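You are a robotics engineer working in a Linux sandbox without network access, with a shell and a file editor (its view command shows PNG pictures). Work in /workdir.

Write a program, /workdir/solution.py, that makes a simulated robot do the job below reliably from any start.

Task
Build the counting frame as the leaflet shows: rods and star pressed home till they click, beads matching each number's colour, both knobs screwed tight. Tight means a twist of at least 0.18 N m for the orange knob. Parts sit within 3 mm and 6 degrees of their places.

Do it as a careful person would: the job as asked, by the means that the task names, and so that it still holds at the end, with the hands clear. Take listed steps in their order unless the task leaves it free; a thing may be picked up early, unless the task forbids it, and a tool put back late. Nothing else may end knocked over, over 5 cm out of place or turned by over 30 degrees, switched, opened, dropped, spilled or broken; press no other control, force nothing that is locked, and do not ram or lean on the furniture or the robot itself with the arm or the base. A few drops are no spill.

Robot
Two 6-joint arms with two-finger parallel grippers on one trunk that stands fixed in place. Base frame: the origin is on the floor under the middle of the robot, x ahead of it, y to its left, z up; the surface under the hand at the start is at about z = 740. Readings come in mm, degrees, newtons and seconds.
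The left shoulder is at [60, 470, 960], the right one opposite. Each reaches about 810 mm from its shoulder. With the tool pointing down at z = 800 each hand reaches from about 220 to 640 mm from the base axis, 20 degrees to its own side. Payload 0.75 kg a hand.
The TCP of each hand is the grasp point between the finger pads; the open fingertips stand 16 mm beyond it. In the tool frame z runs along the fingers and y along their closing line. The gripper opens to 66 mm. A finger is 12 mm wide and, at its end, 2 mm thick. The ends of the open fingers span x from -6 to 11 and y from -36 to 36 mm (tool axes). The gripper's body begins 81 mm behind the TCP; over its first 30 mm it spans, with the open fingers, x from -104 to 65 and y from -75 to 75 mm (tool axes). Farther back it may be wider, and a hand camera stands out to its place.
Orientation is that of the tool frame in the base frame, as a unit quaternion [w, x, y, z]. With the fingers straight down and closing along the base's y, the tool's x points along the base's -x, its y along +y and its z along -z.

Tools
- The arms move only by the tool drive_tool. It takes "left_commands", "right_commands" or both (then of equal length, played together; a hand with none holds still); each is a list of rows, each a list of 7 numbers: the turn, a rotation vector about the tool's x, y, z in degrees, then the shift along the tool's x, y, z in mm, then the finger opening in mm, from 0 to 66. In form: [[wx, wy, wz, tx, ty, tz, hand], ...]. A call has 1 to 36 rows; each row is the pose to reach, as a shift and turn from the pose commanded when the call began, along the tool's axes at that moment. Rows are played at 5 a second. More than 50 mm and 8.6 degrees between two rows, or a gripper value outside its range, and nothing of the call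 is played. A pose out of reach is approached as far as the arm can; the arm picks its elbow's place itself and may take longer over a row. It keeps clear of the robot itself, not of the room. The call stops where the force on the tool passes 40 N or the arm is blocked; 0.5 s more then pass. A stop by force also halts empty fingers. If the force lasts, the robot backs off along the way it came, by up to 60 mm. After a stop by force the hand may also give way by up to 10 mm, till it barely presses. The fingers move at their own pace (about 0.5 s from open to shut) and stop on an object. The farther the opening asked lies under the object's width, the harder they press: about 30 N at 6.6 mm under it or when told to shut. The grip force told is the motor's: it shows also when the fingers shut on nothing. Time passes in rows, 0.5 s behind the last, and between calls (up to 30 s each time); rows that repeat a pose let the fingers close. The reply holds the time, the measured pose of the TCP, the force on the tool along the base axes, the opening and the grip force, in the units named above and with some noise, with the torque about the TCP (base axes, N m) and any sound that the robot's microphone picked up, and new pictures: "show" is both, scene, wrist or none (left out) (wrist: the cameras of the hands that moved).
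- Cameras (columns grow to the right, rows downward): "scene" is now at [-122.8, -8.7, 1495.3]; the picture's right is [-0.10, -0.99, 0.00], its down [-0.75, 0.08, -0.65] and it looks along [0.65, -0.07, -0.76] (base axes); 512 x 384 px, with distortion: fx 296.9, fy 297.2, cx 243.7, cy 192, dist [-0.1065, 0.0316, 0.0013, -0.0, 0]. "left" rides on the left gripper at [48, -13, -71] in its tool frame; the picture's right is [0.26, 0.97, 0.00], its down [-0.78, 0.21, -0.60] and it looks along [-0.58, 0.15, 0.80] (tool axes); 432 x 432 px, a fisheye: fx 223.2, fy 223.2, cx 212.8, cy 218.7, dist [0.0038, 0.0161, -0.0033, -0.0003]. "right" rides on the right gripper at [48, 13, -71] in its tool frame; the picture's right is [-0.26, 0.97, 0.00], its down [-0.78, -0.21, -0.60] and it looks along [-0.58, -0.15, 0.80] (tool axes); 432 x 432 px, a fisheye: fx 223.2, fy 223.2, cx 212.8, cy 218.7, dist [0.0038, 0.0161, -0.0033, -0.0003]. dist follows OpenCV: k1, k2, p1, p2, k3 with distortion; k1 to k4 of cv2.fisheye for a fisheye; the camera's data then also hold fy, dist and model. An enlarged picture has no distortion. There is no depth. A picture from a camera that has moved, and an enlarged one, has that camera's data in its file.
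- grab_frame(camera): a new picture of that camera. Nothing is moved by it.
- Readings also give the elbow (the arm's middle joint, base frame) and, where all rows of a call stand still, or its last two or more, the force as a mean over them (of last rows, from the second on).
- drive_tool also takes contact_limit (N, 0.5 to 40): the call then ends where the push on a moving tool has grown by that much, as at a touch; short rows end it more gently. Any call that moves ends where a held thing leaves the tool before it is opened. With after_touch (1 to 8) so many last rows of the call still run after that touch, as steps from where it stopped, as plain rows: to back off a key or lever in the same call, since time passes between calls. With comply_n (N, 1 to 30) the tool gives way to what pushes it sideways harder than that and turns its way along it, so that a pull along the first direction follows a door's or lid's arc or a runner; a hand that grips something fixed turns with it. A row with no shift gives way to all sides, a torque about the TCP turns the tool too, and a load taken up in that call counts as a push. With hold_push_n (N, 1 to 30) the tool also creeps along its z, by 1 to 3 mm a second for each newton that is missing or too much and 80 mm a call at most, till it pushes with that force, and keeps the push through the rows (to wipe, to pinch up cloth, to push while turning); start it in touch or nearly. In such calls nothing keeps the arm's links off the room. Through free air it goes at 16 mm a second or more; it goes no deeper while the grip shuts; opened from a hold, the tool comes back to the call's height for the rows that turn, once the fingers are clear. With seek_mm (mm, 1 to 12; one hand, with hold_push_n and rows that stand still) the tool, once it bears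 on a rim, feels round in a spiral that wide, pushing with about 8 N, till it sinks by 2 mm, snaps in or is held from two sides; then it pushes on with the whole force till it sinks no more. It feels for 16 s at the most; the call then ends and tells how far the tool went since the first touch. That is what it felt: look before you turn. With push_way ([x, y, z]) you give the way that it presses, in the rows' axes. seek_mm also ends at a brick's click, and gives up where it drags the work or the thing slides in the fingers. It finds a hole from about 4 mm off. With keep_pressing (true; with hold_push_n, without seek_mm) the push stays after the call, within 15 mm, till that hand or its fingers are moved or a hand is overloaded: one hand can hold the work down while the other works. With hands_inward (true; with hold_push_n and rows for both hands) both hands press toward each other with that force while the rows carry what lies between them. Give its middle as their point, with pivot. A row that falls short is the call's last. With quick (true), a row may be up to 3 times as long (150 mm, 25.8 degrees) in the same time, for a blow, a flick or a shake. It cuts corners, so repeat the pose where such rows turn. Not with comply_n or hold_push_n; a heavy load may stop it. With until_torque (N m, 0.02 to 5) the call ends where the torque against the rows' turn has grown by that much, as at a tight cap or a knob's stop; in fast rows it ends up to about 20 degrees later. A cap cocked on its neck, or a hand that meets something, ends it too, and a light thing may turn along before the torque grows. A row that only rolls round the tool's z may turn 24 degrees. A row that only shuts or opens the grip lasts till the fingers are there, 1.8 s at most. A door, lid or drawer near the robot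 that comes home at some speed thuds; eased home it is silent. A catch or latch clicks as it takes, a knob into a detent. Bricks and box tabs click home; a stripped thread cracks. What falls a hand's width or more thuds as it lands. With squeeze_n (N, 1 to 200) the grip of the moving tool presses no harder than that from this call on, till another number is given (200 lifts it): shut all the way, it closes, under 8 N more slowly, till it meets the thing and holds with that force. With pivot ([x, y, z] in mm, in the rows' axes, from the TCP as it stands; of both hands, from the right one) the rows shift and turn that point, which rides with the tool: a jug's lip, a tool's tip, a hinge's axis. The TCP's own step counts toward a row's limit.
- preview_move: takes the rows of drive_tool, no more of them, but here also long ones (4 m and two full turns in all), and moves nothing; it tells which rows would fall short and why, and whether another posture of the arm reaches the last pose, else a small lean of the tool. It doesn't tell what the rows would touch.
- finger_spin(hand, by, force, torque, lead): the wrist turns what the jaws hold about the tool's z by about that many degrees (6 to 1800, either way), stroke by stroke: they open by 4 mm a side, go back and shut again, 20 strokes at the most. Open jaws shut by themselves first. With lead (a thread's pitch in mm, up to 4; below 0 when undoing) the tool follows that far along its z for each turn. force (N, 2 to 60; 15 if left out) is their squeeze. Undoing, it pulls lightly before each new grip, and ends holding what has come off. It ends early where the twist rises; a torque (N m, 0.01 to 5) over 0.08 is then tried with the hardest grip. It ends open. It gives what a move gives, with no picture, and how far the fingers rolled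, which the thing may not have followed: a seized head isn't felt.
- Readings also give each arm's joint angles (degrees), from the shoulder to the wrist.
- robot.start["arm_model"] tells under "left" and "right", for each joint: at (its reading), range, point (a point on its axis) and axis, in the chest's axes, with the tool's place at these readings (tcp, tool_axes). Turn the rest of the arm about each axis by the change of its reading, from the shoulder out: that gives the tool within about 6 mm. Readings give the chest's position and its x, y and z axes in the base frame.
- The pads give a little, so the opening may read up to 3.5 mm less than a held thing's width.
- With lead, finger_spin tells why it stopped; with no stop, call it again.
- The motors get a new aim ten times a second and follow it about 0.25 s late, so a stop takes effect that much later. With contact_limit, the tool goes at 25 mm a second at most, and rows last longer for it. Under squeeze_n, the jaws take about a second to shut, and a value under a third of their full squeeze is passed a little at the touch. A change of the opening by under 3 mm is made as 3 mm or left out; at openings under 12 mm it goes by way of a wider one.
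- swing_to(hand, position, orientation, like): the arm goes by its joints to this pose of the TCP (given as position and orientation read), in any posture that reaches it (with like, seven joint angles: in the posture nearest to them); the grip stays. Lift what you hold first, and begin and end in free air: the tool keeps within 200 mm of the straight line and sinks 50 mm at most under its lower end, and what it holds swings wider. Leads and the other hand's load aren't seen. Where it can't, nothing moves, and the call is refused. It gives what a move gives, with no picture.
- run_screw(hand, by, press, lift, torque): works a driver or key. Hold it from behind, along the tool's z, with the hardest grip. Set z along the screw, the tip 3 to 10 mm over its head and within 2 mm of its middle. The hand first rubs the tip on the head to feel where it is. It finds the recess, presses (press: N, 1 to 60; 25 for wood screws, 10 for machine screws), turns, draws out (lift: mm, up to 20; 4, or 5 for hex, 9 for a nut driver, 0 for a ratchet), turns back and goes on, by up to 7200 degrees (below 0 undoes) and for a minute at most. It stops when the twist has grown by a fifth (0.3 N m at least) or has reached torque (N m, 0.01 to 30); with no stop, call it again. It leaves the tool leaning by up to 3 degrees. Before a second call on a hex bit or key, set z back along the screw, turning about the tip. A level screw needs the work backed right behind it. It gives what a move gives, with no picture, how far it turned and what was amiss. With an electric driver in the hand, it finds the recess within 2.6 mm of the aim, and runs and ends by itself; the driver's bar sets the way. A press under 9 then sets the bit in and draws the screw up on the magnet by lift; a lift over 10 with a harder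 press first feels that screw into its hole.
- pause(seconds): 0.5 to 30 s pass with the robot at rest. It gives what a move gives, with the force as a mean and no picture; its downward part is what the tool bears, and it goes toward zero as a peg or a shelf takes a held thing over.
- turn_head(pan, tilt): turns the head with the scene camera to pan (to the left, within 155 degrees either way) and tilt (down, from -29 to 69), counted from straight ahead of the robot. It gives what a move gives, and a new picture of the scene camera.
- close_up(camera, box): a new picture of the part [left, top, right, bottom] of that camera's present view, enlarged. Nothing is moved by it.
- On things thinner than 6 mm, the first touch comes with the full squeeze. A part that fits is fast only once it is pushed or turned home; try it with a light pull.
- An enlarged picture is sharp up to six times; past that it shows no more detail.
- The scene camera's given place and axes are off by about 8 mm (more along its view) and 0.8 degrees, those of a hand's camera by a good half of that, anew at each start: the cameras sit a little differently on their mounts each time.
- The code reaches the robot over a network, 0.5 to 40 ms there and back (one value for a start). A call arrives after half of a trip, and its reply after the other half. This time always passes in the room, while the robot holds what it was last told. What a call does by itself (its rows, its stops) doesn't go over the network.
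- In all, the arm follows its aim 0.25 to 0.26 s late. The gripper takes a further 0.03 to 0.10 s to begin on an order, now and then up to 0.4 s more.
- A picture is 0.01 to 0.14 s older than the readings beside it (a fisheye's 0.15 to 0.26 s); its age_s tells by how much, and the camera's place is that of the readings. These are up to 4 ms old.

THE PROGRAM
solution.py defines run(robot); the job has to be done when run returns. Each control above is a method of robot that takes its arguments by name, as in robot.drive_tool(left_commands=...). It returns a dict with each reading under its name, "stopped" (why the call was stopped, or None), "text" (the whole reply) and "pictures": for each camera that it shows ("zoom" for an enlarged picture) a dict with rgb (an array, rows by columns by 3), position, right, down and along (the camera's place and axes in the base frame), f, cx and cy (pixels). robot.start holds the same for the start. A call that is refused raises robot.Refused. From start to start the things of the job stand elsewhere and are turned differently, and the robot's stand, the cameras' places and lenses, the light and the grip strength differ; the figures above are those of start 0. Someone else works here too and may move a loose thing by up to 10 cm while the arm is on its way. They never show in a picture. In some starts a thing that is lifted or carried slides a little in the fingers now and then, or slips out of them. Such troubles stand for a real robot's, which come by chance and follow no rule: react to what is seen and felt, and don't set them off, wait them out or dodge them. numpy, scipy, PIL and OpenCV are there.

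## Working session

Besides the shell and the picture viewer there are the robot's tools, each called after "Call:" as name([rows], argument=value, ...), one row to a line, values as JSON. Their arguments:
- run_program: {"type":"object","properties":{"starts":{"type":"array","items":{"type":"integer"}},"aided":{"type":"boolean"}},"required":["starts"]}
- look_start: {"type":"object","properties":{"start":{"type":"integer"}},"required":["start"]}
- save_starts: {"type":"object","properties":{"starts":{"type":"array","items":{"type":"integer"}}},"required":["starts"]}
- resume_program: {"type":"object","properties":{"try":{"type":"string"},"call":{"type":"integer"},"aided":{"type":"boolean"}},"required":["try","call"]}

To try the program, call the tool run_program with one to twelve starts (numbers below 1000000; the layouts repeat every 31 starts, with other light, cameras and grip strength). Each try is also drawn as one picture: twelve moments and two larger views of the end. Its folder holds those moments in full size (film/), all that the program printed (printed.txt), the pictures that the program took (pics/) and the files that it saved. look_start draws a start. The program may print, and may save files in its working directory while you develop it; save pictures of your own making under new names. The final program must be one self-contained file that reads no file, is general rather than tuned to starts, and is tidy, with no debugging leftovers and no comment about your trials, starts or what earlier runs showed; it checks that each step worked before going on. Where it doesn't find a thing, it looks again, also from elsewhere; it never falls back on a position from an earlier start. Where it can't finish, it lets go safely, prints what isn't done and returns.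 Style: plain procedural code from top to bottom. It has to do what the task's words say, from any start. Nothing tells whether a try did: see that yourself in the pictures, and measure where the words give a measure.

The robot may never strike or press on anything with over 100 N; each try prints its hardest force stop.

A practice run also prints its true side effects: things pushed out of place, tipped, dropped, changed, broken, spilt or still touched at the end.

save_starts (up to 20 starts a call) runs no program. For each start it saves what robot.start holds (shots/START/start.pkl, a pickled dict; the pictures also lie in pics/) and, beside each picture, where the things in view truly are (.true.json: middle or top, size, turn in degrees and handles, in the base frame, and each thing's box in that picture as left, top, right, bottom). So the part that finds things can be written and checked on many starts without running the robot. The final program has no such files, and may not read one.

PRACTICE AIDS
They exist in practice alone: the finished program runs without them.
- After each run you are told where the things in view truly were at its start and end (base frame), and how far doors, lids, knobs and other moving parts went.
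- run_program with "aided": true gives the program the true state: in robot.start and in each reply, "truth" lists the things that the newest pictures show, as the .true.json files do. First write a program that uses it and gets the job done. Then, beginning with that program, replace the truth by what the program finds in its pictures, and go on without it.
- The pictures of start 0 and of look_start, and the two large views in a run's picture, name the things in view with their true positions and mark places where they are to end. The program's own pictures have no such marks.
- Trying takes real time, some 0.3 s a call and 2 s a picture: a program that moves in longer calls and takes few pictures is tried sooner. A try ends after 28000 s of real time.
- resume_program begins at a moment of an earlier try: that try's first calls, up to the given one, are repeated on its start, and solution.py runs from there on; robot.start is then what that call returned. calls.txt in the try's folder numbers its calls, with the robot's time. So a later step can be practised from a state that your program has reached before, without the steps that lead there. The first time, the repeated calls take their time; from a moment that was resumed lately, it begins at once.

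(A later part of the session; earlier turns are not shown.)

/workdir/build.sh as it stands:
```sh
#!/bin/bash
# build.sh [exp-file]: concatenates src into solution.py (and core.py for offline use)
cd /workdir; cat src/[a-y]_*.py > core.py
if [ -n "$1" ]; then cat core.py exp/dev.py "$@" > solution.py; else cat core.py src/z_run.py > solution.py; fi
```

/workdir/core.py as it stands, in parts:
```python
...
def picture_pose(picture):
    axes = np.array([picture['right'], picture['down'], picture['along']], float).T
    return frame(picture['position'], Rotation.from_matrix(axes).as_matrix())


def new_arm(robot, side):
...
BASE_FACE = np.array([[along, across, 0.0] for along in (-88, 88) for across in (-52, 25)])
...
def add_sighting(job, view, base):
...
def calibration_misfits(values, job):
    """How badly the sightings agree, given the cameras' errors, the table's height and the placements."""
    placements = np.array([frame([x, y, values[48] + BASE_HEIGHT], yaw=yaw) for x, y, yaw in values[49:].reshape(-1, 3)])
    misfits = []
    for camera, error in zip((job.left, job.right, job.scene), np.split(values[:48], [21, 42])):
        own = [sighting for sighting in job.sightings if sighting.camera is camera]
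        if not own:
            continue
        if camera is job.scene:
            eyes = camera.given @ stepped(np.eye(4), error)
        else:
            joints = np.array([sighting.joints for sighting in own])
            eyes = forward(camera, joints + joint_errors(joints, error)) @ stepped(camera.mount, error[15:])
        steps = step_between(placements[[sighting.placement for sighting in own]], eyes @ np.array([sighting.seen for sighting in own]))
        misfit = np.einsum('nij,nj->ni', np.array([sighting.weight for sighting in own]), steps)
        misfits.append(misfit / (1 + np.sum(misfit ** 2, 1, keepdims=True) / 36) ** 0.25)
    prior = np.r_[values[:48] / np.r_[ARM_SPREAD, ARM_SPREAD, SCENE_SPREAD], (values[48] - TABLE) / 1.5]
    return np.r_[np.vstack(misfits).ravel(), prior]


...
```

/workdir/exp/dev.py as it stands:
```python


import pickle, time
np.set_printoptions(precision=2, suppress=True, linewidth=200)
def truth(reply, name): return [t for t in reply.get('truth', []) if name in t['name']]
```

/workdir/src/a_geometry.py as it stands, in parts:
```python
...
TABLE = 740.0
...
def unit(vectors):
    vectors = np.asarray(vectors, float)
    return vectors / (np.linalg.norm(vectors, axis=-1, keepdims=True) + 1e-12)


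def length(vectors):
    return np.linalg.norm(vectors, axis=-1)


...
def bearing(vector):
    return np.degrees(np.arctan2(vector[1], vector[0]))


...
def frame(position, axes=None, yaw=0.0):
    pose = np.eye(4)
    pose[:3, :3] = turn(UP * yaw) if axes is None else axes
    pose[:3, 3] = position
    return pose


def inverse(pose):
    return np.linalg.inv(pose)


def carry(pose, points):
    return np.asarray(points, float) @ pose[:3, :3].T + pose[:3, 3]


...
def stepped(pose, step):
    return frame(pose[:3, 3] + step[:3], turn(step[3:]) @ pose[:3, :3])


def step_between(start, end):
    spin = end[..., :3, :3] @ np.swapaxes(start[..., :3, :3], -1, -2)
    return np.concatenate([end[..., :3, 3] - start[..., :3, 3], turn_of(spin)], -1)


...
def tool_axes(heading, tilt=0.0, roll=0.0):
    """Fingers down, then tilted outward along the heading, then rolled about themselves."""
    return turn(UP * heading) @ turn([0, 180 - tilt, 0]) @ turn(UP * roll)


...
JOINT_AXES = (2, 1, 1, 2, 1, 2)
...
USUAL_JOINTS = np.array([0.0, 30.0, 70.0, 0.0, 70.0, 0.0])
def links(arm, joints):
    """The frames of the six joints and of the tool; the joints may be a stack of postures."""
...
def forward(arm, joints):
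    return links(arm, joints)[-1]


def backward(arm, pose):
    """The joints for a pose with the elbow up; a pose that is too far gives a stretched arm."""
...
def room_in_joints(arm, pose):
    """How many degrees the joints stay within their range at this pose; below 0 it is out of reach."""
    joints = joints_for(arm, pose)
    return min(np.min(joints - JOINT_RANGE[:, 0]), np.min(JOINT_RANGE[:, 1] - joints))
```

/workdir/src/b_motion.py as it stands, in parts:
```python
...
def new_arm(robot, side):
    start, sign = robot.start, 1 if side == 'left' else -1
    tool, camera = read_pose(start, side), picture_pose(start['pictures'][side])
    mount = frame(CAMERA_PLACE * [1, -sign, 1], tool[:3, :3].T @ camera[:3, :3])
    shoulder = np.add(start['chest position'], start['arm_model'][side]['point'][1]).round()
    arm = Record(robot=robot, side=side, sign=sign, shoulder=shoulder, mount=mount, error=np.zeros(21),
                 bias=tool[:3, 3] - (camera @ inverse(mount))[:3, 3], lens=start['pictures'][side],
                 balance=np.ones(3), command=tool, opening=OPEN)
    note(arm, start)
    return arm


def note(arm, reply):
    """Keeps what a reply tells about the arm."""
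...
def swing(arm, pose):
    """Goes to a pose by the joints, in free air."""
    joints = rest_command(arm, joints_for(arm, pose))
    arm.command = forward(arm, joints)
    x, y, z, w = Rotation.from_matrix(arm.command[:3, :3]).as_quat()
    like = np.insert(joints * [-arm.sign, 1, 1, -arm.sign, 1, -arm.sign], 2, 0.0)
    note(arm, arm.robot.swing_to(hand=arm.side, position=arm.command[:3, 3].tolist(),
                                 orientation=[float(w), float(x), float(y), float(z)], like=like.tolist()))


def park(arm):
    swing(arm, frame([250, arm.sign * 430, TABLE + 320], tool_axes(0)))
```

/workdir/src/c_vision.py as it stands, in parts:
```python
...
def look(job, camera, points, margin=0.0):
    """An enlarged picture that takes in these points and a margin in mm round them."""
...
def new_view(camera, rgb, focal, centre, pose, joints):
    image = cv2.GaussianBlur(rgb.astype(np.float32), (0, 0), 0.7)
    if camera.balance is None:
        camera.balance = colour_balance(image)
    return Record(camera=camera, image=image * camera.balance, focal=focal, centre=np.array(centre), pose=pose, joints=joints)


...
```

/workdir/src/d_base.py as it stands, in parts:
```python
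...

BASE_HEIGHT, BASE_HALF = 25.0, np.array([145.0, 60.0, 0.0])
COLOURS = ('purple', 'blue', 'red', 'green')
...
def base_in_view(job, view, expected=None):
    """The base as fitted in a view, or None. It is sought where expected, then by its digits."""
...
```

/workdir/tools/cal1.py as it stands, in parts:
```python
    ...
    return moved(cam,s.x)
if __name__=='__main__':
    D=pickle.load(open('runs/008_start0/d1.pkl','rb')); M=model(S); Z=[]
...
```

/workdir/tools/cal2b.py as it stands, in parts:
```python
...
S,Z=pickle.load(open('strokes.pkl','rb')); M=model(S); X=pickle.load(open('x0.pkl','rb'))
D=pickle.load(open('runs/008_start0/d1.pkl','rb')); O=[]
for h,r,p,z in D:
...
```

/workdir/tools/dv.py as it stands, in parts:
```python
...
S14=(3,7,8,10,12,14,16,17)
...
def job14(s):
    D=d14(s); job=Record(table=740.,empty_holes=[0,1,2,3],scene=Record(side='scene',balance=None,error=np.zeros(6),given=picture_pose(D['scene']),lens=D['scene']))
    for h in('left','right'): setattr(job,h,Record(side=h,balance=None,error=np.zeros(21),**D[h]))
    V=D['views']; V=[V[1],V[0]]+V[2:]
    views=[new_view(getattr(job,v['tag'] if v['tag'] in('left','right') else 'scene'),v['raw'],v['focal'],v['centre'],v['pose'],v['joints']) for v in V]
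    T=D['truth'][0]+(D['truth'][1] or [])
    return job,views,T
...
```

View /workdir/view/a.png

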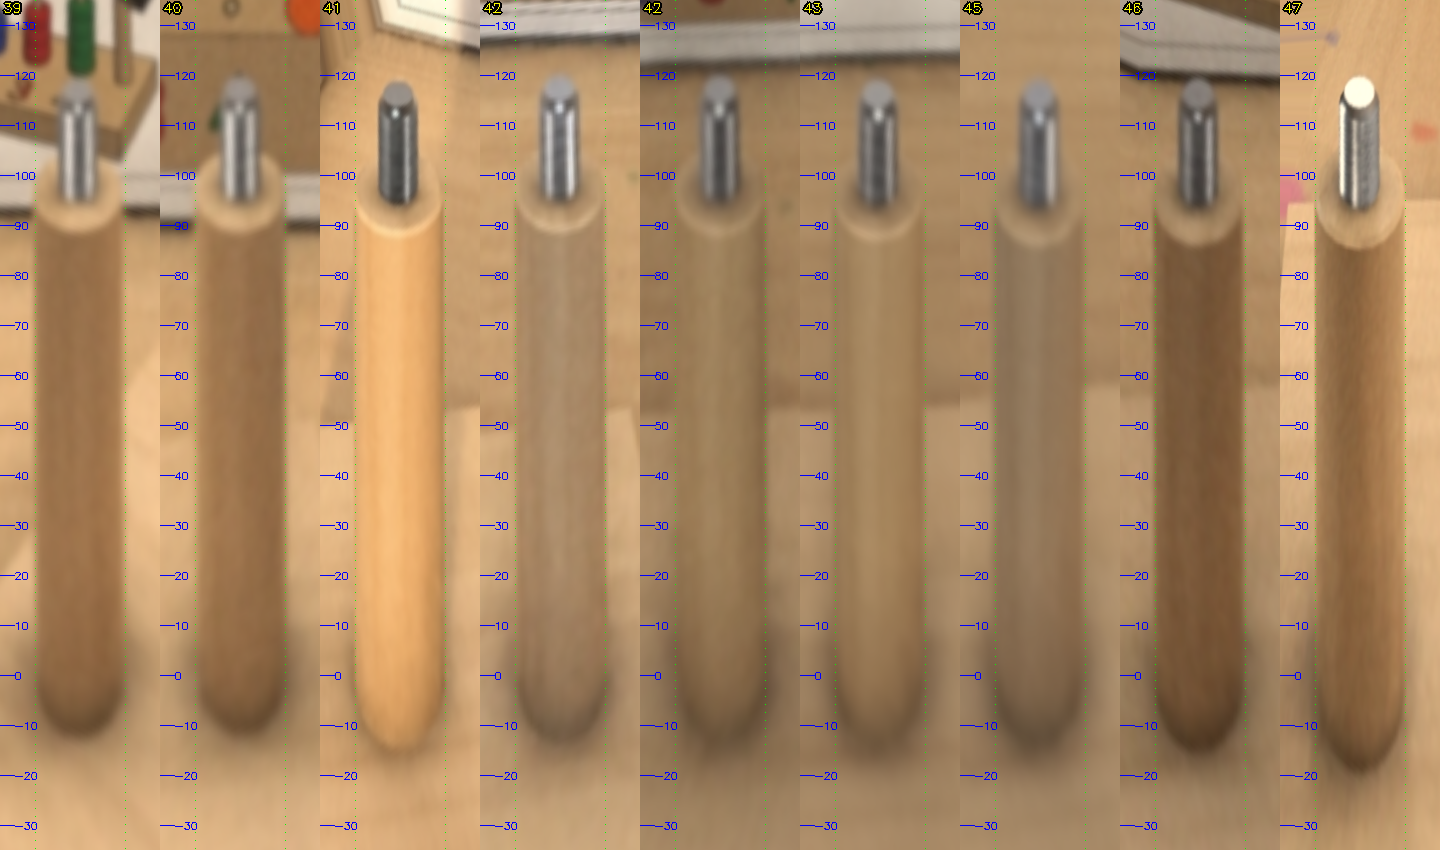

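```bash
cd /workdir; sed -i 's/BASE_HEIGHT, BASE_HALF = 25.0/BASE_HEIGHT, BASE_HALF = 30.0/' src/d_base.py; ./build.sh exp/e2.py
cat > tools/sys1.py <<'E'
import sys,time; sys.path.insert(0,'tools')
from dv import *
import os
if not os.path.exists('sight.pkl'):
    A=[]
    for s in S14:
        job,V,T=job14(s); job.sightings=[]; job.placements=[0]; b=[x for x in T if 'base' in x['name']][0]
        for v in V[6:]: add_sighting(job,v,base_in_view(job,v))
        for h in('left','right'): A.append((s,getattr(job,h),[x for x in job.sightings if x.camera.side==h],b))
    D=pickle.load(open('runs/008_start0/d1.pkl','rb')); rb=Record(start=pickle.load(open('shots/0/start.pkl','rb')))
    job=Record(table=740.,empty_holes=[0,1,2,3],sightings=[],placements=[0],left=new_arm(rb,'left'),right=new_arm(rb,'right'))
    for h,r,p,z in D:
        if z is None: continue
        a=getattr(job,h); a.robot=None; a.balance=None; q=backward(a,picture_pose(z)@inverse(a.mount))
        if abs(step_between(forward(a,q)@a.mount,picture_pose(z))).max()>.05: continue
        v=new_view(a,z['rgb'],z['f'],[z['cx'],z['cy']],picture_pose(z),q); b=base_in_view(job,v)
        if b and b.support>.7: add_sighting(job,v,b)
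    for h in('left','right'): A.append((0,getattr(job,h),[x for x in job.sightings if x.camera.side==h],dict(centre=[506,61],yaw=-25)))
    pickle.dump(A,open('sight.pkl','wb'))
A=pickle.load(open('sight.pkl','rb')); print([len(a[2]) for a in A])
def torques(arm,q,com):
    F=links(arm,q); P=[f[...,:3,3] for f in F]; ax=[F[i][...,:3,a] for i,a in enumerate(JOINT_AXES)]
    hand=P[4]+F[6][...,:3,:3]@com; ms=[((P[1]+P[2])/2,.8,1),((P[2]+P[4])/2,.7,2),(hand,.8,5)]
    return np.stack([sum(m*9.81e-3*(ax[j]*np.cross(c-P[j],[0,0,-1])).sum(-1) for c,m,l in ms if l>=j) for j in range(6)],-1)
Q=[np.array([x.joints for x in a[2]]) for a in A]; SE=[np.array([x.seen for x in a[2]]) for a in A]; W=[np.array([x.weight for x in a[2]]) for a in A]
starts=sorted({a[0] for a in A})
def solve(feat,per=None):
    FS=[np.stack([f(a[1],q) for f in feat]) if feat else np.zeros((0,)+q.shape) for a,q in zip(A,Q)]; ns=6*len(feat)
    FP=[np.stack([f(a[1],q) for f,_ in per]) if per else np.zeros((0,)+q.shape) for a,q in zip(A,Q)]; FP=[f-f.mean(1,keepdims=True) for f in FP]; npar=12+6*len(per or [])
    pr=np.r_[2,2,2,3,3,3,4,4,6,.35,.35,.35,np.concatenate([np.ones(6)*s for _,s in per]) if per else []]
    def one(i,x,sh,b):
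        a=A[i]; q=Q[i]; d=x[:6]+(FS[i]*sh.reshape(-1,1,6)).sum(0)+(FP[i]*x[12:].reshape(-1,1,6)).sum(0)
        st=step_between(frame([*(a[3]['centre'][:2]+b[:2]),770],yaw=a[3]['yaw']+b[2]),forward(a[1],q+d)@stepped(a[1].mount,x[6:12])@SE[i])
        m=np.einsum('nij,nj->ni',W[i],st); return np.r_[(m/(1+(m**2).sum(1,keepdims=True)/36)**.25).ravel(),x/pr],st
    N=ns+npar*len(A)+3*len(starts); X=np.zeros(N); P0=np.zeros(N); P0[:ns]=1/9; P0[-3*len(starts):]=1/.5**2
    for it in range(5):
        H=np.diag(P0); g=P0*X; R=[];ST=[]
        for i,a in enumerate(A):
            idx=np.r_[np.arange(ns),ns+i*npar+np.arange(npar),N-3*len(starts)+3*starts.index(a[0])+np.arange(3)]
            f=lambda y:one(i,y[ns:ns+npar],y[:ns],y[-3:]); y=X[idx]; r,st=f(y); J=np.array([(f(y+1e-3*e)[0]-r)/1e-3 for e in np.eye(len(y))]).T
            H[np.ix_(idx,idx)]+=J.T@J; g[idx]+=J.T@r; R.append(r); ST.append(st)
        X-=np.linalg.solve(H,g)
    sd=np.sqrt(np.diag(np.linalg.inv(H))); E=X[ns:ns+npar*len(A)].reshape(len(A),-1)
    print('cost',round(sum((r**2).sum() for r in R)),'n',sum(len(q) for q in Q)*6,'res',np.vstack(ST[:-2]).std(0),np.vstack(ST[-2:]).std(0)); 
    for k in range(len(feat)): print('   ',X[6*k:6*k+6],sd[6*k:6*k+6])
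    print('    mean',E.mean(0),'\n    std ',E.std(0))
if __name__=='__main__':
    com=np.array([-15,0,70.]); tq=lambda a,q:torques(a,q,com); sg=lambda a,q:np.tanh(tq(a,q)/0.02); gain=lambda a,q:np.radians(q-USUAL_JOINTS)
    for name,feat in(('none',[]),('tq',[tq]),('sg',[sg]),('gain',[gain]),('tq sg',[tq,sg]),('all',[tq,sg,gain])): print(name); solve(feat)
E
python3 tools/sys1.py
```

```text
[4, 5, 4, 5, 5, 4, 4, 4, 4, 4, 5, 5, 4, 4, 5, 5, 6, 6]
none
cost 5362 n 498 res [2.23 4.52 3.1  1.26 0.78 1.12] [2.4  2.02 1.64 0.26 0.17 0.88]
    mean [-0.1   0.31 -0.44  0.42  0.05  1.21  1.15  0.33  0.09 -0.08  0.29  0.02] 
    std  [0.46 0.44 0.59 1.68 1.49 2.86 2.8  3.27 3.58 0.32 0.39 0.05]
tq
cost 4670 n 498 res [3.07 3.55 3.98 1.15 0.8  1.29] [2.26 1.61 1.44 0.24 0.31 0.66]
    [  0.     0.06  -0.14   1.77   5.37 -16.97] [3.   0.01 0.12 0.1  0.27 0.47]
    mean [-0.17 -0.82  0.72  0.55 -0.78  1.13 -0.18 -0.14  3.96 -0.18 -0.35  0.02] 
    std  [0.52 0.46 0.7  1.82 1.68 3.25 2.63 2.81 4.29 0.32 0.35 0.05]
sg
cost 4550 n 498 res [2.73 4.96 3.07 1.11 0.75 1.22] [0.94 1.08 1.78 0.31 0.15 0.35]
    [ 0.   -0.09 -0.11  0.38 -0.07 -0.88] [3.   0.47 0.47 0.02 0.1  0.03]
    mean [-0.17 -0.   -0.    0.54  0.07  1.06  1.74 -0.05  2.39 -0.17  0.04  0.02] 
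    std  [0.49 0.45 0.56 1.73 1.56 3.1  2.77 2.72 4.13 0.29 0.4  0.05]
gain
cost 4689 n 498 res [2.86 5.03 2.56 1.12 0.7  1.26] [1.17 1.56 1.38 0.2  0.2  0.66]
    [-1.11 -0.28 -0.58 -1.87 -1.   -0.95] [0.13 0.12 0.11 0.05 0.13 0.03]
    mean [-0.16  0.13 -0.65  0.51  0.11  1.16  2.65  0.34  1.33 -0.16 -0.04  0.01] 
    std  [1.14 0.5  0.8  1.82 1.59 3.31 3.03 2.84 4.42 0.31 0.37 0.06]
tq sg
cost 4552 n 498 res [3.07 3.55 3.78 1.17 0.81 1.3 ] [1.32 1.34 1.77 0.26 0.24 0.5 ]
    [ 0.    0.07 -0.94  2.31  6.27 -8.54] [3.   0.01 0.26 0.21 0.31 2.3 ]
    [ 0.   -0.89  3.48 -0.11 -0.44 -0.5 ] [3.   0.48 1.01 0.05 0.12 0.13]
    mean [-0.17 -0.02  0.09  0.55 -0.51  1.11 -0.24 -0.1   3.99 -0.19 -0.38  0.02] 
    std  [0.52 0.47 0.72 1.84 1.68 3.28 2.63 2.73 4.28 0.29 0.35 0.05]
all
cost 4525 n 498 res [3.1  3.71 3.61 1.19 0.79 1.35] [0.95 1.15 1.65 0.2  0.18 0.43]
    [  0.    -0.21  -0.78   1.22   7.32 -11.03] [3.   0.09 0.27 0.39 0.37 2.24]
    [ 0.    1.44  2.83 -0.17 -0.38 -0.16] [3.   0.82 1.05 0.05 0.11 0.14]
    [-0.95  0.68 -0.6  -0.85  0.35 -0.29] [0.14 0.49 0.11 0.17 0.17 0.06]
    mean [-0.19  0.04  0.07  0.59 -1.04  1.13 -0.12  0.2   0.39 -0.17 -0.52  0.01] 
    std  [1.04 0.46 0.74 1.87 1.68 3.37 2.78 3.31 4.29 0.28 0.35 0.06]
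```

```bash
cd /workdir; sed -i 's/^    print(.    mean.,E.mean(0).*/&; return ST,R/' tools/sys1.py; python3 - <<'E'
import sys; sys.path.insert(0,'tools')
from sys1 import *
com=np.array([-15,0,70.]); tq=lambda a,q:torques(a,q,com); sg=lambda a,q:np.tanh(tq(a,q)/0.02)
ST,R=solve([sg])
for a,q,st,r in list(zip(A,Q,ST,R))[:8]+list(zip(A,Q,ST,R))[-2:]:
    for k in range(len(q)): print(a[0],a[1].side[0],q[k].round(),st[k],length(r[6*k:6*k+6]).round(1))
E
```

```text
[4, 5, 4, 5, 5, 4, 4, 4, 4, 4, 5, 5, 4, 4, 5, 5, 6, 6]
cost 4550 n 498 res [2.73 4.96 3.07 1.11 0.75 1.22] [0.94 1.08 1.78 0.31 0.15 0.35]
    [ 0.   -0.09 -0.11  0.38 -0.07 -0.88] [3.   0.47 0.47 0.02 0.1  0.03]
    mean [-0.17 -0.   -0.    0.54  0.07  1.06  1.74 -0.05  2.39 -0.17  0.04  0.02] 
    std  [0.49 0.45 0.56 1.73 1.56 3.1  2.77 2.72 4.13 0.29 0.4  0.05]
3 l [-52.  32.  58.   5.  65. -13.] [-1.73 -7.43 -3.54 -0.19  0.36 -0.16] 8.4
3 l [-66.  45.  40.  28.  79.   7.] [ 4.29  5.09  1.54  1.73 -1.23  0.13] 7.1
3 l [-32.  37.  62. -30.  64.  -7.] [ 0.32  0.01  2.16 -0.33  0.4   0.14] 3.1
3 l [ -77.   21.   80.   40.   64. -115.] [-0.75  0.22 -0.32  0.45 -0.23 -0.03] 2.7
3 r [42. 13. 87. -1. 54.  3.] [1.41 8.66 0.05 0.07 0.16 0.16] 8.1
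3 r [ 59.  20.  83. -29.  60.  -4.] [ 0.98 -1.75  2.48 -0.09 -0.   -0.62] 4.7
3 r [20. 23. 81. 35. 63. -8.] [ 0.29  0.55  1.74 -0.2   0.42  0.13] 2.6
3 r [ 32. -39. 151.  32.  21. -39.] [-0.35 -3.06 -5.38 -0.09  0.08  0.39] 5.4
3 r [ 73.  -2. 109. -43.  56. 118.] [-0.42 -0.25  0.32 -0.55 -0.01  0.08] 2.8
7 l [-53.  46.  31.   6.  78. -13.] [-1.81 -5.36 -5.06  0.01  0.65  0.  ] 7.8
7 l [-71.  52.  33.  37.  76.   0.] [ 2.99  3.03  2.53  0.62 -1.18  0.13] 6.0
7 l [-35.  47.  43. -28.  70. -14.] [ 0.21  0.03  2.82 -0.65  1.5   0.01] 6.5
7 l [ -77.   30.   65.   39.   68. -111.] [-0.69  0.02  0.57  0.35 -0.23  0.27] 2.6
7 r [36. 11. 91.  2. 54. -5.] [ 3.03  5.01 -1.37  0.21  0.04  0.3 ] 7.1
7 r [ 54.  15.  91. -29.  55.  -7.] [-0.12  0.12  1.17  0.02  0.26 -0.27] 2.5
7 r [ 14.  24.  79.  35.  67. -13.] [-0.45 -0.5  -0.01  0.29 -0.4   0.02] 2.9
7 r [ 11. -39. 151.  52.  34. -70.] [-0.54  0.53 -2.27 -0.01 -0.21  0.15] 2.6
7 r [ 68.  -8. 116. -42.  52. 114.] [-0.19 -0.44  0.15 -0.05  0.23 -0.03] 1.3
8 l [-39.  13.  87.  -1.  54.   1.] [  3.03 -18.6   -6.61  -0.64  -0.11  -1.02] 13.5
8 l [-56.  19.  86.  29.  57.   6.] [ 1.89 -1.18  2.95  1.18 -1.19 -0.51] 7.2
8 l [-17.  26.  77. -35.  66.  10.] [-1.    0.42  0.97 -1.    0.83 -0.07] 5.7
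8 l [-21. -37. 150. -47.  26.  59.] [-3.36  1.95 -1.86  0.19  0.14  0.08] 3.9
8 l [ -69.   -4.  112.   42.   53. -115.] [ 0.53  1.07  1.06 -0.49  0.59  0.65] 5.4
8 r [52. 39. 45. -5. 71. 13.] [-3.41 -1.07 -2.86 -2.57 -1.09  4.95] 17.3
8 r [ 66.  51.  30. -30.  80.  -8.] [ 1.89 -6.99  4.78 -4.21 -0.98  3.96] 18.2
8 r [33. 43. 50. 29. 68. 11.] [-7.19 -3.09 -1.38 -1.07 -2.58  5.27] 17.6
8 r [ 76.  26.  72. -39.  66. 112.] [ 4.27 -2.06  8.42 -4.57 -1.55  4.31] 18.5
10 l [-49.  22.  74.   5.  59. -11.] [ -3.04 -12.21  -6.76  -0.03   0.52  -0.52] 11.0
10 l [-64.  32.  64.  29.  68.   3.] [ 3.14  3.6   0.95  1.98 -1.15 -0.67] 9.5
10 l [-28.  30.  74. -33.  61.  -1.] [-0.89  1.55  0.02 -0.3   0.88  0.3 ] 5.5
10 l [ -78.   12.   93.   42.   61. -119.] [ 0.08 -0.49  1.83 -0.15  0.16  0.23] 2.5
10 r [47. 18. 80. -3. 57.  9.] [ 0.05  8.47 -2.03  0.65  0.05  0.12] 8.2
10 r [ 63.  27.  72. -29.  65.  -2.] [ 1.54 -1.72  0.8  -0.04 -0.34 -0.5 ] 3.3
10 r [25. 26. 77. 34. 62. -3.] [-0.38 -1.04  0.34 -0.01 -0.56 -0.01] 2.9
10 r [ 77.   8.  99. -43.  60. 119.] [-0.76  0.08 -0.19  0.04  0.08  0.42] 2.5
0 l [-56.  18.  82.  -0.  72. -45.] [ 0.85 -0.56  2.89 -0.2  -0.37 -0.  ] 3.7
0 l [-33.  30.  62.   0.  96.  58.] [ 1.31  1.95 -1.49  0.46 -0.13  0.16] 3.5
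0 l [-28.  27.  74.  -8.  72.  66.] [ 0.41  1.12 -1.48  0.3   0.21  0.64] 5.3
0 l [-49.  50.  28.  -0.  90. -98.] [-0.79  1.7   1.46  0.55 -0.22  0.11] 4.2
0 l [-27.  32.  53.   0.  99.  66.] [ 1.55  2.01 -2.06  0.48 -0.04  0.51] 4.6
0 l [-48.   5. 104.   5.  63.   0.] [ 1.92 -0.5   2.55 -0.6  -0.13  0.73] 5.8
0 r [ 41.  27.  71.   1.  74. -35.] [ 0.43 -0.33  0.82  0.05 -0.02  0.21] 1.9
0 r [ 45.  16.  95.   1.  51. -35.] [ 0.75  0.85  2.63  0.07 -0.04 -0.01] 2.6
0 r [ 39.  37.  54.   6.  75. -93.] [ 0.33 -0.94 -1.42  0.03  0.03 -0.31] 2.7
0 r [ 39.  39.  47.  -2.  79. -91.] [ 0.34 -1.06 -1.34 -0.03  0.03 -0.46] 3.7
0 r [54. 46. 41. -0. 89. -9.] [-1.23  1.13 -0.05  0.24  0.12  0.35] 2.6
0 r [ 44.  39.  45.   0.  96. -58.] [-0.93  0.55 -0.96  0.17  0.14  0.45] 3.0
```

```bash
cd /workdir; cat >> src/e_calibration.py <<'E'


def viewing_pose(arm, target, distance, swivel=0.0, tilt=20.0, roll=0.0):
    """A pose from which the hand's camera sees the target past its fingertips, or None."""
    heading = bearing(target - arm.shoulder) + swivel * arm.sign
    for more in range(0, 25, 3):
        axes = tool_axes(heading, tilt + more, roll * arm.sign)
        pose = frame(target - axes @ (unit([-0.15, 0.04 * arm.sign, 1]) * distance + arm.mount[:3, 3]), axes)
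        pose[2, 3] = max(pose[2, 3], TABLE + 210)
        if room_in_joints(arm, pose) > 4:
            return pose
    return None
E
python3 - <<'E'
s=open('/workdir/src/b_motion.py').read()
s=s.replace("""                                 orientation=[float(w), float(x), float(y), float(z)], like=like.tolist()))
""","""                                 orientation=[float(w), float(x), float(y), float(z)], like=like.tolist()))


def wait(arm, seconds=0.6):
    note(arm, arm.robot.pause(seconds=seconds))
""").replace("balance=np.ones(3)","balance=None")
open('/workdir/src/b_motion.py','w').write(s)
E
cat > exp/e3.py <<'E'
def run(robot):
    T = robot.start['truth']; rng = np.random.default_rng(1)
    job = Record(robot=robot, left=new_arm(robot, 'left'), right=new_arm(robot, 'right'), table=TABLE, empty_holes=[0, 1, 2, 3], sightings=[], placements=[0], scene=None)
    park(job.left); park(job.right)
    b = [t for t in T if 'base' in t['name']][0]; B = frame([*b['centre'][:2], 770], yaw=b['yaw']); pts = carry(B, BASE_FACE); A = []
    for arm in (job.left, job.right):
        n = 0
        while n < 22:
            P = viewing_pose(arm, pts.mean(0), rng.uniform(290, 480), rng.uniform(-55, 55), rng.uniform(0, 35), rng.uniform(-90, 90))
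            if P is None or P[0, 3] > 600: continue
            n += 1; q0 = arm.joints; swing(arm, P); wait(arm); v = look(job, arm, pts, 45); p = base_in_view(job, v)
            if p and p.support > .7: add_sighting(job, v, p); job.sightings[-1].last = q0
        park(arm)
    for arm in (job.left, job.right):
        arm.robot = arm.reply = arm.lens = None; A.append((b['centre'][0], arm, [x for x in job.sightings if x.camera is arm], b))
    pickle.dump(A, open('sight.pkl', 'wb'))
E
./build.sh exp/e3.py
```

```text
(no output)
```

Call:
run_program(starts=[3,8,10], aided=true)

```text
start 3: the program ran to its end; ended at 144 s after 136 calls; force stops 0; side effects: none; picture: runs/015_start3/film.png
truly, at the start (base frame, mm): counting frame base middle [517.0, -68.0, 813.0], turned 145.0 degrees; purple bead middle [580.0, 236.0, 754.0], turned 95.0 degrees; blue bead middle [461.0, 293.0, 754.0], turned -90.0 degrees; blue bead middle [659.0, 260.0, 754.0], turned -90.0 degrees; red bead middle [508.0, 254.0, 754.0], turned 74.0 degrees; red bead middle [659.0, 194.0, 754.0], turned -90.0 degrees; red bead middle [527.0, 326.0, 754.0], turned -90.0 degrees; green bead middle [461.0, 227.0, 754.0], turned -90.0 degrees; green bead middle [659.0, 326.0, 754.0], turned -90.0 degrees; green bead middle [527.0, 194.0, 754.0], turned -90.0 degrees; green bead middle [593.0, 293.0, 754.0], turned -90.0 degrees; top rail middle [560.0, -330.0, 763.0], turned 0.0 degrees; bead rod middle [485.0, -478.0, 812.0], turned -90.0 degrees; bead rod middle [535.0, -478.0, 812.0], turned -90.0 degrees; bead rod middle [585.0, -478.0, 812.0], turned -90.0 degrees; bead rod middle [635.0, -478.0, 812.0], turned -90.0 degrees
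truly, at the end (base frame, mm): counting frame base middle [517.0, -68.0, 813.0], turned 145.0 degrees; purple bead middle [580.0, 236.0, 754.0], turned 95.0 degrees; blue bead middle [461.0, 293.0, 754.0], turned -90.0 degrees; blue bead middle [659.0, 260.0, 754.0], turned -90.0 degrees; red bead middle [508.0, 254.0, 754.0], turned 74.0 degrees; red bead middle [659.0, 194.0, 754.0], turned -90.0 degrees; red bead middle [527.0, 326.0, 754.0], turned -90.0 degrees; green bead middle [461.0, 227.0, 754.0], turned -90.0 degrees; green bead middle [659.0, 326.0, 754.0], turned -90.0 degrees; green bead middle [527.0, 194.0, 754.0], turned -90.0 degrees; green bead middle [593.0, 293.0, 754.0], turned -90.0 degrees; top rail middle [560.0, -330.0, 763.0], turned 0.0 degrees; bead rod middle [485.0, -478.0, 812.0], turned -90.0 degrees; bead rod middle [535.0, -478.0, 812.0], turned -90.0 degrees; bead rod middle [585.0, -478.0, 812.0], turned -90.0 degrees; bead rod middle [635.0, -478.0, 812.0], turned -90.0 degrees

start 8: the program ran to its end; ended at 135 s after 136 calls; force stops 0; side effects: none; picture: runs/015_start8/film.png
truly, at the start (base frame, mm): counting frame base middle [553.0, 83.0, 813.0], turned -65.0 degrees; purple bead middle [593.0, 377.0, 754.0], turned -90.0 degrees; blue bead middle [461.0, 443.0, 754.0], turned -90.0 degrees; blue bead middle [659.0, 410.0, 754.0], turned -90.0 degrees; red bead middle [527.0, 410.0, 754.0], turned -90.0 degrees; red bead middle [659.0, 344.0, 754.0], turned -90.0 degrees; red bead middle [527.0, 476.0, 754.0], turned -90.0 degrees; green bead middle [461.0, 377.0, 754.0], turned -90.0 degrees; green bead middle [659.0, 476.0, 754.0], turned -90.0 degrees; green bead middle [527.0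, 344.0, 754.0], turned -90.0 degrees; green bead middle [593.0, 443.0, 754.0], turned -90.0 degrees; top rail middle [559.0, -411.0, 752.0], turned 179.0 degrees; bead rod middle [485.0, -328.0, 812.0], turned -90.0 degrees; bead rod middle [535.0, -328.0, 812.0], turned -90.0 degrees; bead rod middle [585.0, -328.0, 812.0], turned -90.0 degrees; bead rod middle [635.0, -328.0, 812.0], turned -90.0 degrees
truly, at the end (base frame, mm): counting frame base middle [553.0, 83.0, 813.0], turned -65.0 degrees; purple bead middle [593.0, 377.0, 754.0], turned -90.0 degrees; blue bead middle [461.0, 443.0, 754.0], turned -90.0 degrees; blue bead middle [659.0, 410.0, 754.0], turned -90.0 degrees; red bead middle [527.0, 410.0, 754.0], turned -90.0 degrees; red bead middle [659.0, 344.0, 754.0], turned -90.0 degrees; red bead middle [527.0, 476.0, 754.0], turned -90.0 degrees; green bead middle [461.0, 377.0, 754.0], turned -90.0 degrees; green bead middle [659.0, 476.0, 754.0], turned -90.0 degrees; green bead middle [527.0, 344.0, 754.0], turned -90.0 degrees; green bead middle [593.0, 443.0, 754.0], turned -90.0 degrees; top rail middle [559.0, -411.0, 752.0], turned 179.0 degrees; bead rod middle [485.0, -328.0, 812.0], turned -90.0 degrees; bead rod middle [535.0, -328.0, 812.0], turned -90.0 degrees; bead rod middle [585.0, -328.0, 812.0], turned -90.0 degrees; bead rod middle [635.0, -328.0, 812.0], turned -90.0 degrees

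start 10: the program ran to its end; ended at 140 s after 136 calls; force stops 0; side effects: none; picture: runs/015_start10/film.png
truly, at the start (base frame, mm): counting frame base middle [527.0, -12.0, 813.0], turned -89.0 degrees; purple bead middle [566.0, 298.0, 754.0], turned -92.0 degrees; blue bead middle [436.0, 368.0, 754.0], turned -92.0 degrees; blue bead middle [633.0, 328.0, 754.0], turned -92.0 degrees; red bead middle [501.0, 333.0, 754.0], turned -92.0 degrees; red bead middle [631.0, 263.0, 754.0], turned -92.0 degrees; red bead middle [503.0, 399.0, 754.0], turned -92.0 degrees; green bead middle [434.0, 302.0, 754.0], turned -92.0 degrees; green bead middle [635.0, 394.0, 754.0], turned -92.0 degrees; green bead middle [499.0, 267.0, 754.0], turned -92.0 degrees; green bead middle [568.0, 364.0, 754.0], turned -92.0 degrees; top rail middle [560.0, -280.0, 763.0], turned 0.0 degrees; bead rod middle [485.0, -428.0, 812.0], turned -90.0 degrees; bead rod middle [535.0, -428.0, 812.0], turned -90.0 degrees; bead rod middle [585.0, -428.0, 812.0], turned -90.0 degrees; bead rod middle [635.0, -428.0, 812.0], turned -90.0 degrees
truly, at the end (base frame, mm): counting frame base middle [527.0, -12.0, 813.0], turned -89.0 degrees; purple bead middle [566.0, 298.0, 754.0], turned -92.0 degrees; blue bead middle [436.0, 368.0, 754.0], turned -92.0 degrees; blue bead middle [633.0, 328.0, 754.0], turned -92.0 degrees; red bead middle [501.0, 333.0, 754.0], turned -92.0 degrees; red bead middle [631.0, 263.0, 754.0], turned -92.0 degrees; red bead middle [503.0, 399.0, 754.0], turned -92.0 degrees; green bead middle [434.0, 302.0, 754.0], turned -92.0 degrees; green bead middle [635.0, 394.0, 754.0], turned -92.0 degrees; green bead middle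 [499.0, 267.0, 754.0], turned -92.0 degrees; green bead middle [568.0, 364.0, 754.0], turned -92.0 degrees; top rail middle [560.0, -280.0, 763.0], turned 0.0 degrees; bead rod middle [485.0, -428.0, 812.0], turned -90.0 degrees; bead rod middle [535.0, -428.0, 812.0], turned -90.0 degrees; bead rod middle [585.0, -428.0, 812.0], turned -90.0 degrees; bead rod middle [635.0, -428.0, 812.0], turned -90.0 degrees
```

```bash
cd /workdir; python3 - <<'E'
import pickle,glob
A=sum([pickle.load(open(f,'rb')) for f in sorted(glob.glob('runs/015_start*/sight.pkl'))],[]); pickle.dump(A,open('sight.pkl','wb'))
E
sed -i 's/for it in range(5)/for it in range(8)/' tools/sys1.py; python3 tools/sys1.py
```

```text
[22, 22, 22, 22, 22, 22]
none
cost 9034 n 792 res [0.69 0.64 0.83 0.39 0.26 0.08] [3.09 2.26 3.15 1.22 1.25 2.44]
    mean [-0.4   0.03 -0.03  1.38 -0.07  0.3   1.29  0.44 -0.08 -0.13 -0.24  0.  ] 
    std  [0.4  0.46 0.5  1.34 1.43 0.9  0.71 1.72 1.86 0.27 0.2  0.01]
tq
cost 8798 n 792 res [0.64 0.6  0.8  0.37 0.26 0.08] [3.1  2.5  2.88 1.33 1.24 2.45]
    [ 0.    0.03 -0.01  0.47  0.03 -0.67] [3.   0.01 0.1  0.1  0.2  0.39]
    mean [-0.39 -0.42  0.22  1.4  -0.04  0.34  1.3   0.48  1.25 -0.13 -0.31  0.  ] 
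    std  [0.41 0.44 0.49 1.37 1.45 0.9  0.7  1.71 1.78 0.27 0.2  0.01]
sg
cost 8957 n 792 res [0.68 0.63 0.84 0.38 0.26 0.08] [3.1  2.34 3.06 1.26 1.25 2.44]
    [ 0.   -0.08  0.05  0.05 -0.01 -0.03] [3.   0.79 0.79 0.02 0.41 0.02]
    mean [-0.4  -0.01  0.    1.4  -0.05  0.31  1.35  0.46  0.53 -0.13 -0.27  0.  ] 
    std  [0.4  0.45 0.5  1.35 1.44 0.9  0.69 1.72 1.87 0.27 0.2  0.01]
gain
cost 8826 n 792 res [0.61 0.59 0.81 0.37 0.26 0.09] [3.05 2.52 2.88 1.33 1.22 2.45]
    [-0.1   0.06 -0.02 -0.32  0.12  0.  ] [0.11 0.09 0.08 0.06 0.11 0.01]
    mean [-0.39 -0.22  0.24  1.4  -0.16  0.34  1.32  0.46  0.71 -0.13 -0.27  0.  ] 
    std  [0.46 0.44 0.49 1.37 1.44 0.89 0.71 1.72 1.79 0.27 0.2  0.01]
tq sg
cost 8799 n 792 res [0.64 0.6  0.8  0.37 0.26 0.08] [3.09 2.51 2.88 1.33 1.23 2.46]
    [ 0.    0.03 -0.02  0.49  0.02 -0.15] [3.   0.01 0.11 0.14 0.22 1.37]
    [ 0.   -0.4   0.22 -0.    0.1  -0.02] [3.   0.8  0.88 0.02 0.42 0.05]
    mean [-0.4  -0.03  0.02  1.4  -0.14  0.34  1.31  0.48  1.27 -0.13 -0.31  0.  ] 
    std  [0.41 0.44 0.49 1.37 1.45 0.9  0.71 1.71 1.78 0.27 0.2  0.01]
all
cost 8738 n 792 res [0.61 0.6  0.8  0.37 0.26 0.08] [3.   2.7  2.78 1.37 1.23 2.46]
    [ 0.    0.16 -0.11 -0.31 -0.33 -0.85] [3.   0.1  0.17 0.4  0.3  1.41]
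    [ 0.   -1.38  0.73 -0.01  0.   -0.06] [3.   1.03 0.97 0.02 0.43 0.06]
    [ 0.01 -0.59 -0.05 -0.41  0.08  0.08] [0.12 0.42 0.09 0.21 0.12 0.03]
    mean [-0.4  -0.1   0.05  1.41 -0.18  0.34  1.33  0.5   0.93 -0.13 -0.22  0.  ] 
    std  [0.41 0.44 0.48 1.38 1.43 0.87 0.73 1.69 1.82 0.27 0.2  0.01]
```

```bash
cd /workdir; sed -i 's|(m/(1+(m\*\*2).sum(1,keepdims=True)/36)\*\*.25).ravel()|m.ravel()|; s/for it in range(8)/for it in range(4)/' tools/sys1.py; python3 - <<'E'
import sys; sys.path.insert(0,'tools')
from sys1 import *
com=np.array([-15,0,70.]); tq=lambda a,q:torques(a,q,com); sg=lambda a,q:np.tanh(tq(a,q)/0.02); gain=lambda a,q:np.radians(q-USUAL_JOINTS)
DIR={id(a[1]):np.array([np.sign(x.joints-x.last) for x in a[2]]) for a in A}; dr=lambda a,q:DIR[id(a)]
sn=lambda a,q:np.sin(np.radians(q)); cs=lambda a,q:np.cos(np.radians(q)); sn2=lambda a,q:np.sin(2*np.radians(q)); cs2=lambda a,q:np.cos(2*np.radians(q))
for name,feat,per in(('none',[],None),('tq',[tq],None),('dir',[dr],None),('tq dir sg',[tq,dr,sg],None),('per gain',[tq,dr],[(gain,.5)]),('per sincos',[tq,dr],[(sn,.5),(cs,.5)]),('per tq',[tq,dr],[(tq,.5)])):
    print(name); ST,R=solve(feat,per); print('    ',[round((r**2).sum()) for r in R])
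E
```

```text
[22, 22, 22, 22, 22, 22]
none
cost 496 n 792 res [0.66 0.62 0.8  0.37 0.25 0.08] [0.57 0.69 1.19 0.21 0.13 0.07]
    mean [-0.39  0.02 -0.04  1.59 -0.22  1.08  0.97 -0.06  0.36 -0.13 -0.25  0.02] 
    std  [0.4  0.42 0.46 1.29 1.58 2.46 1.02 2.28 2.2  0.29 0.2  0.04]
     [55, 33, 44, 197, 101, 66]
tq
cost 481 n 792 res [0.62 0.59 0.77 0.36 0.26 0.08] [0.58 0.75 1.2  0.22 0.14 0.08]
    [ 0.    0.02 -0.07  0.39  0.05 -0.62] [3.   0.01 0.09 0.09 0.18 0.33]
    mean [-0.38 -0.39  0.41  1.59 -0.22  1.1   1.01 -0.06  1.42 -0.13 -0.3   0.02] 
    std  [0.42 0.42 0.47 1.3  1.58 2.48 1.03 2.28 2.13 0.28 0.2  0.04]
     [57, 42, 33, 167, 118, 64]
dir
cost 492 n 792 res [0.65 0.61 0.8  0.37 0.25 0.08] [0.58 0.73 1.18 0.21 0.13 0.08]
    [-0.01 -0.01 -0.01 -0.04  0.   -0.  ] [0.01 0.01 0.01 0.01 0.01 0.01]
    mean [-0.38 -0.05  0.04  1.59 -0.24  1.09  1.   -0.07  0.56 -0.13 -0.26  0.02] 
    std  [0.41 0.43 0.47 1.29 1.58 2.47 1.01 2.3  2.23 0.29 0.2  0.04]
     [56, 36, 42, 187, 106, 65]
tq dir sg
cost 478 n 792 res [0.62 0.59 0.77 0.36 0.26 0.08] [0.58 0.76 1.19 0.23 0.14 0.08]
    [ 0.    0.03 -0.08  0.41  0.04  0.02] [3.   0.01 0.11 0.13 0.19 1.23]
    [ 0.   -0.02 -0.01 -0.   -0.    0.01] [0.01 0.01 0.01 0.02 0.01 0.01]
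    [ 0.   -0.45  0.44 -0.01  0.07 -0.04] [3.   0.8  0.87 0.02 0.34 0.05]
    mean [-0.39 -0.03  0.03  1.59 -0.3   1.1   1.02 -0.07  1.49 -0.13 -0.3   0.02] 
    std  [0.42 0.43 0.48 1.3  1.58 2.48 1.04 2.28 2.14 0.28 0.2  0.04]
     [56, 43, 35, 163, 118, 63]
per gain
cost 371 n 792 res [0.47 0.36 0.69 0.3  0.22 0.08] [0.53 0.56 1.1  0.21 0.14 0.08]
    [ 0.    0.   -0.03 -0.03 -0.12 -2.47] [3.   0.04 0.12 0.26 0.24 0.77]
    [ 0.   -0.   -0.01 -0.   -0.02  0.01] [0.01 0.01 0.01 0.02 0.01 0.01]
    mean [-0.4  -0.39  0.54  1.58 -0.32  1.11  0.89 -0.05  1.42 -0.13 -0.25  0.02  0.11  0.09 -0.01 -0.13  0.15  0.08] 
    std  [0.36 1.02 0.86 1.29 1.49 2.4  0.93 2.32 4.23 0.27 0.21 0.04 0.28 0.32 0.09 0.45 0.12 0.03]
     [50, 30, 29, 115, 92, 54]
per sincos
cost 366 n 792 res [0.42 0.35 0.66 0.3  0.22 0.08] [0.55 0.55 1.07 0.21 0.13 0.09]
    [ 0.    0.01 -0.01  0.03 -0.08 -1.51] [3.   0.04 0.13 0.26 0.24 0.62]
    [ 0.   -0.   -0.01 -0.   -0.01  0.01] [0.01 0.01 0.01 0.02 0.01 0.01]
    mean [-0.4  -0.36  0.36  1.58 -0.27  1.12  0.98 -0.03  1.45 -0.12 -0.27  0.02  0.09  0.08 -0.08 -0.16  0.06  0.06  0.03 -0.02 -0.03 -0.02 -0.12 -0.01] 
    std  [0.36 1.04 0.9  1.29 1.49 2.4  0.92 2.37 4.24 0.27 0.21 0.04 0.31 0.32 0.25 0.48 0.1  0.04 0.12 0.11 0.09 0.2  0.1  0.03]
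     [51, 30, 29, 112, 90, 54]
per tq
cost 406 n 792 res [0.54 0.49 0.7  0.33 0.22 0.08] [0.53 0.61 1.1  0.22 0.14 0.07]
    [ 0.   -0.02 -0.03  0.37  0.02 -0.9 ] [3.   0.1  0.17 0.23 0.28 0.44]
    [ 0.   -0.   -0.   -0.   -0.    0.01] [0.01 0.01 0.01 0.02 0.01 0.01]
    mean [-0.4  -0.09  0.33  1.58 -0.23  1.11  1.03 -0.06  1.41 -0.13 -0.3   0.02  0.    0.04 -0.07  0.    0.   -0.  ] 
    std  [0.36 0.81 0.8  1.3  1.55 2.41 0.97 2.29 2.95 0.26 0.26 0.04 0.   0.06 0.17 0.76 0.11 0.22]
     [54, 33, 32, 134, 96, 58]
```

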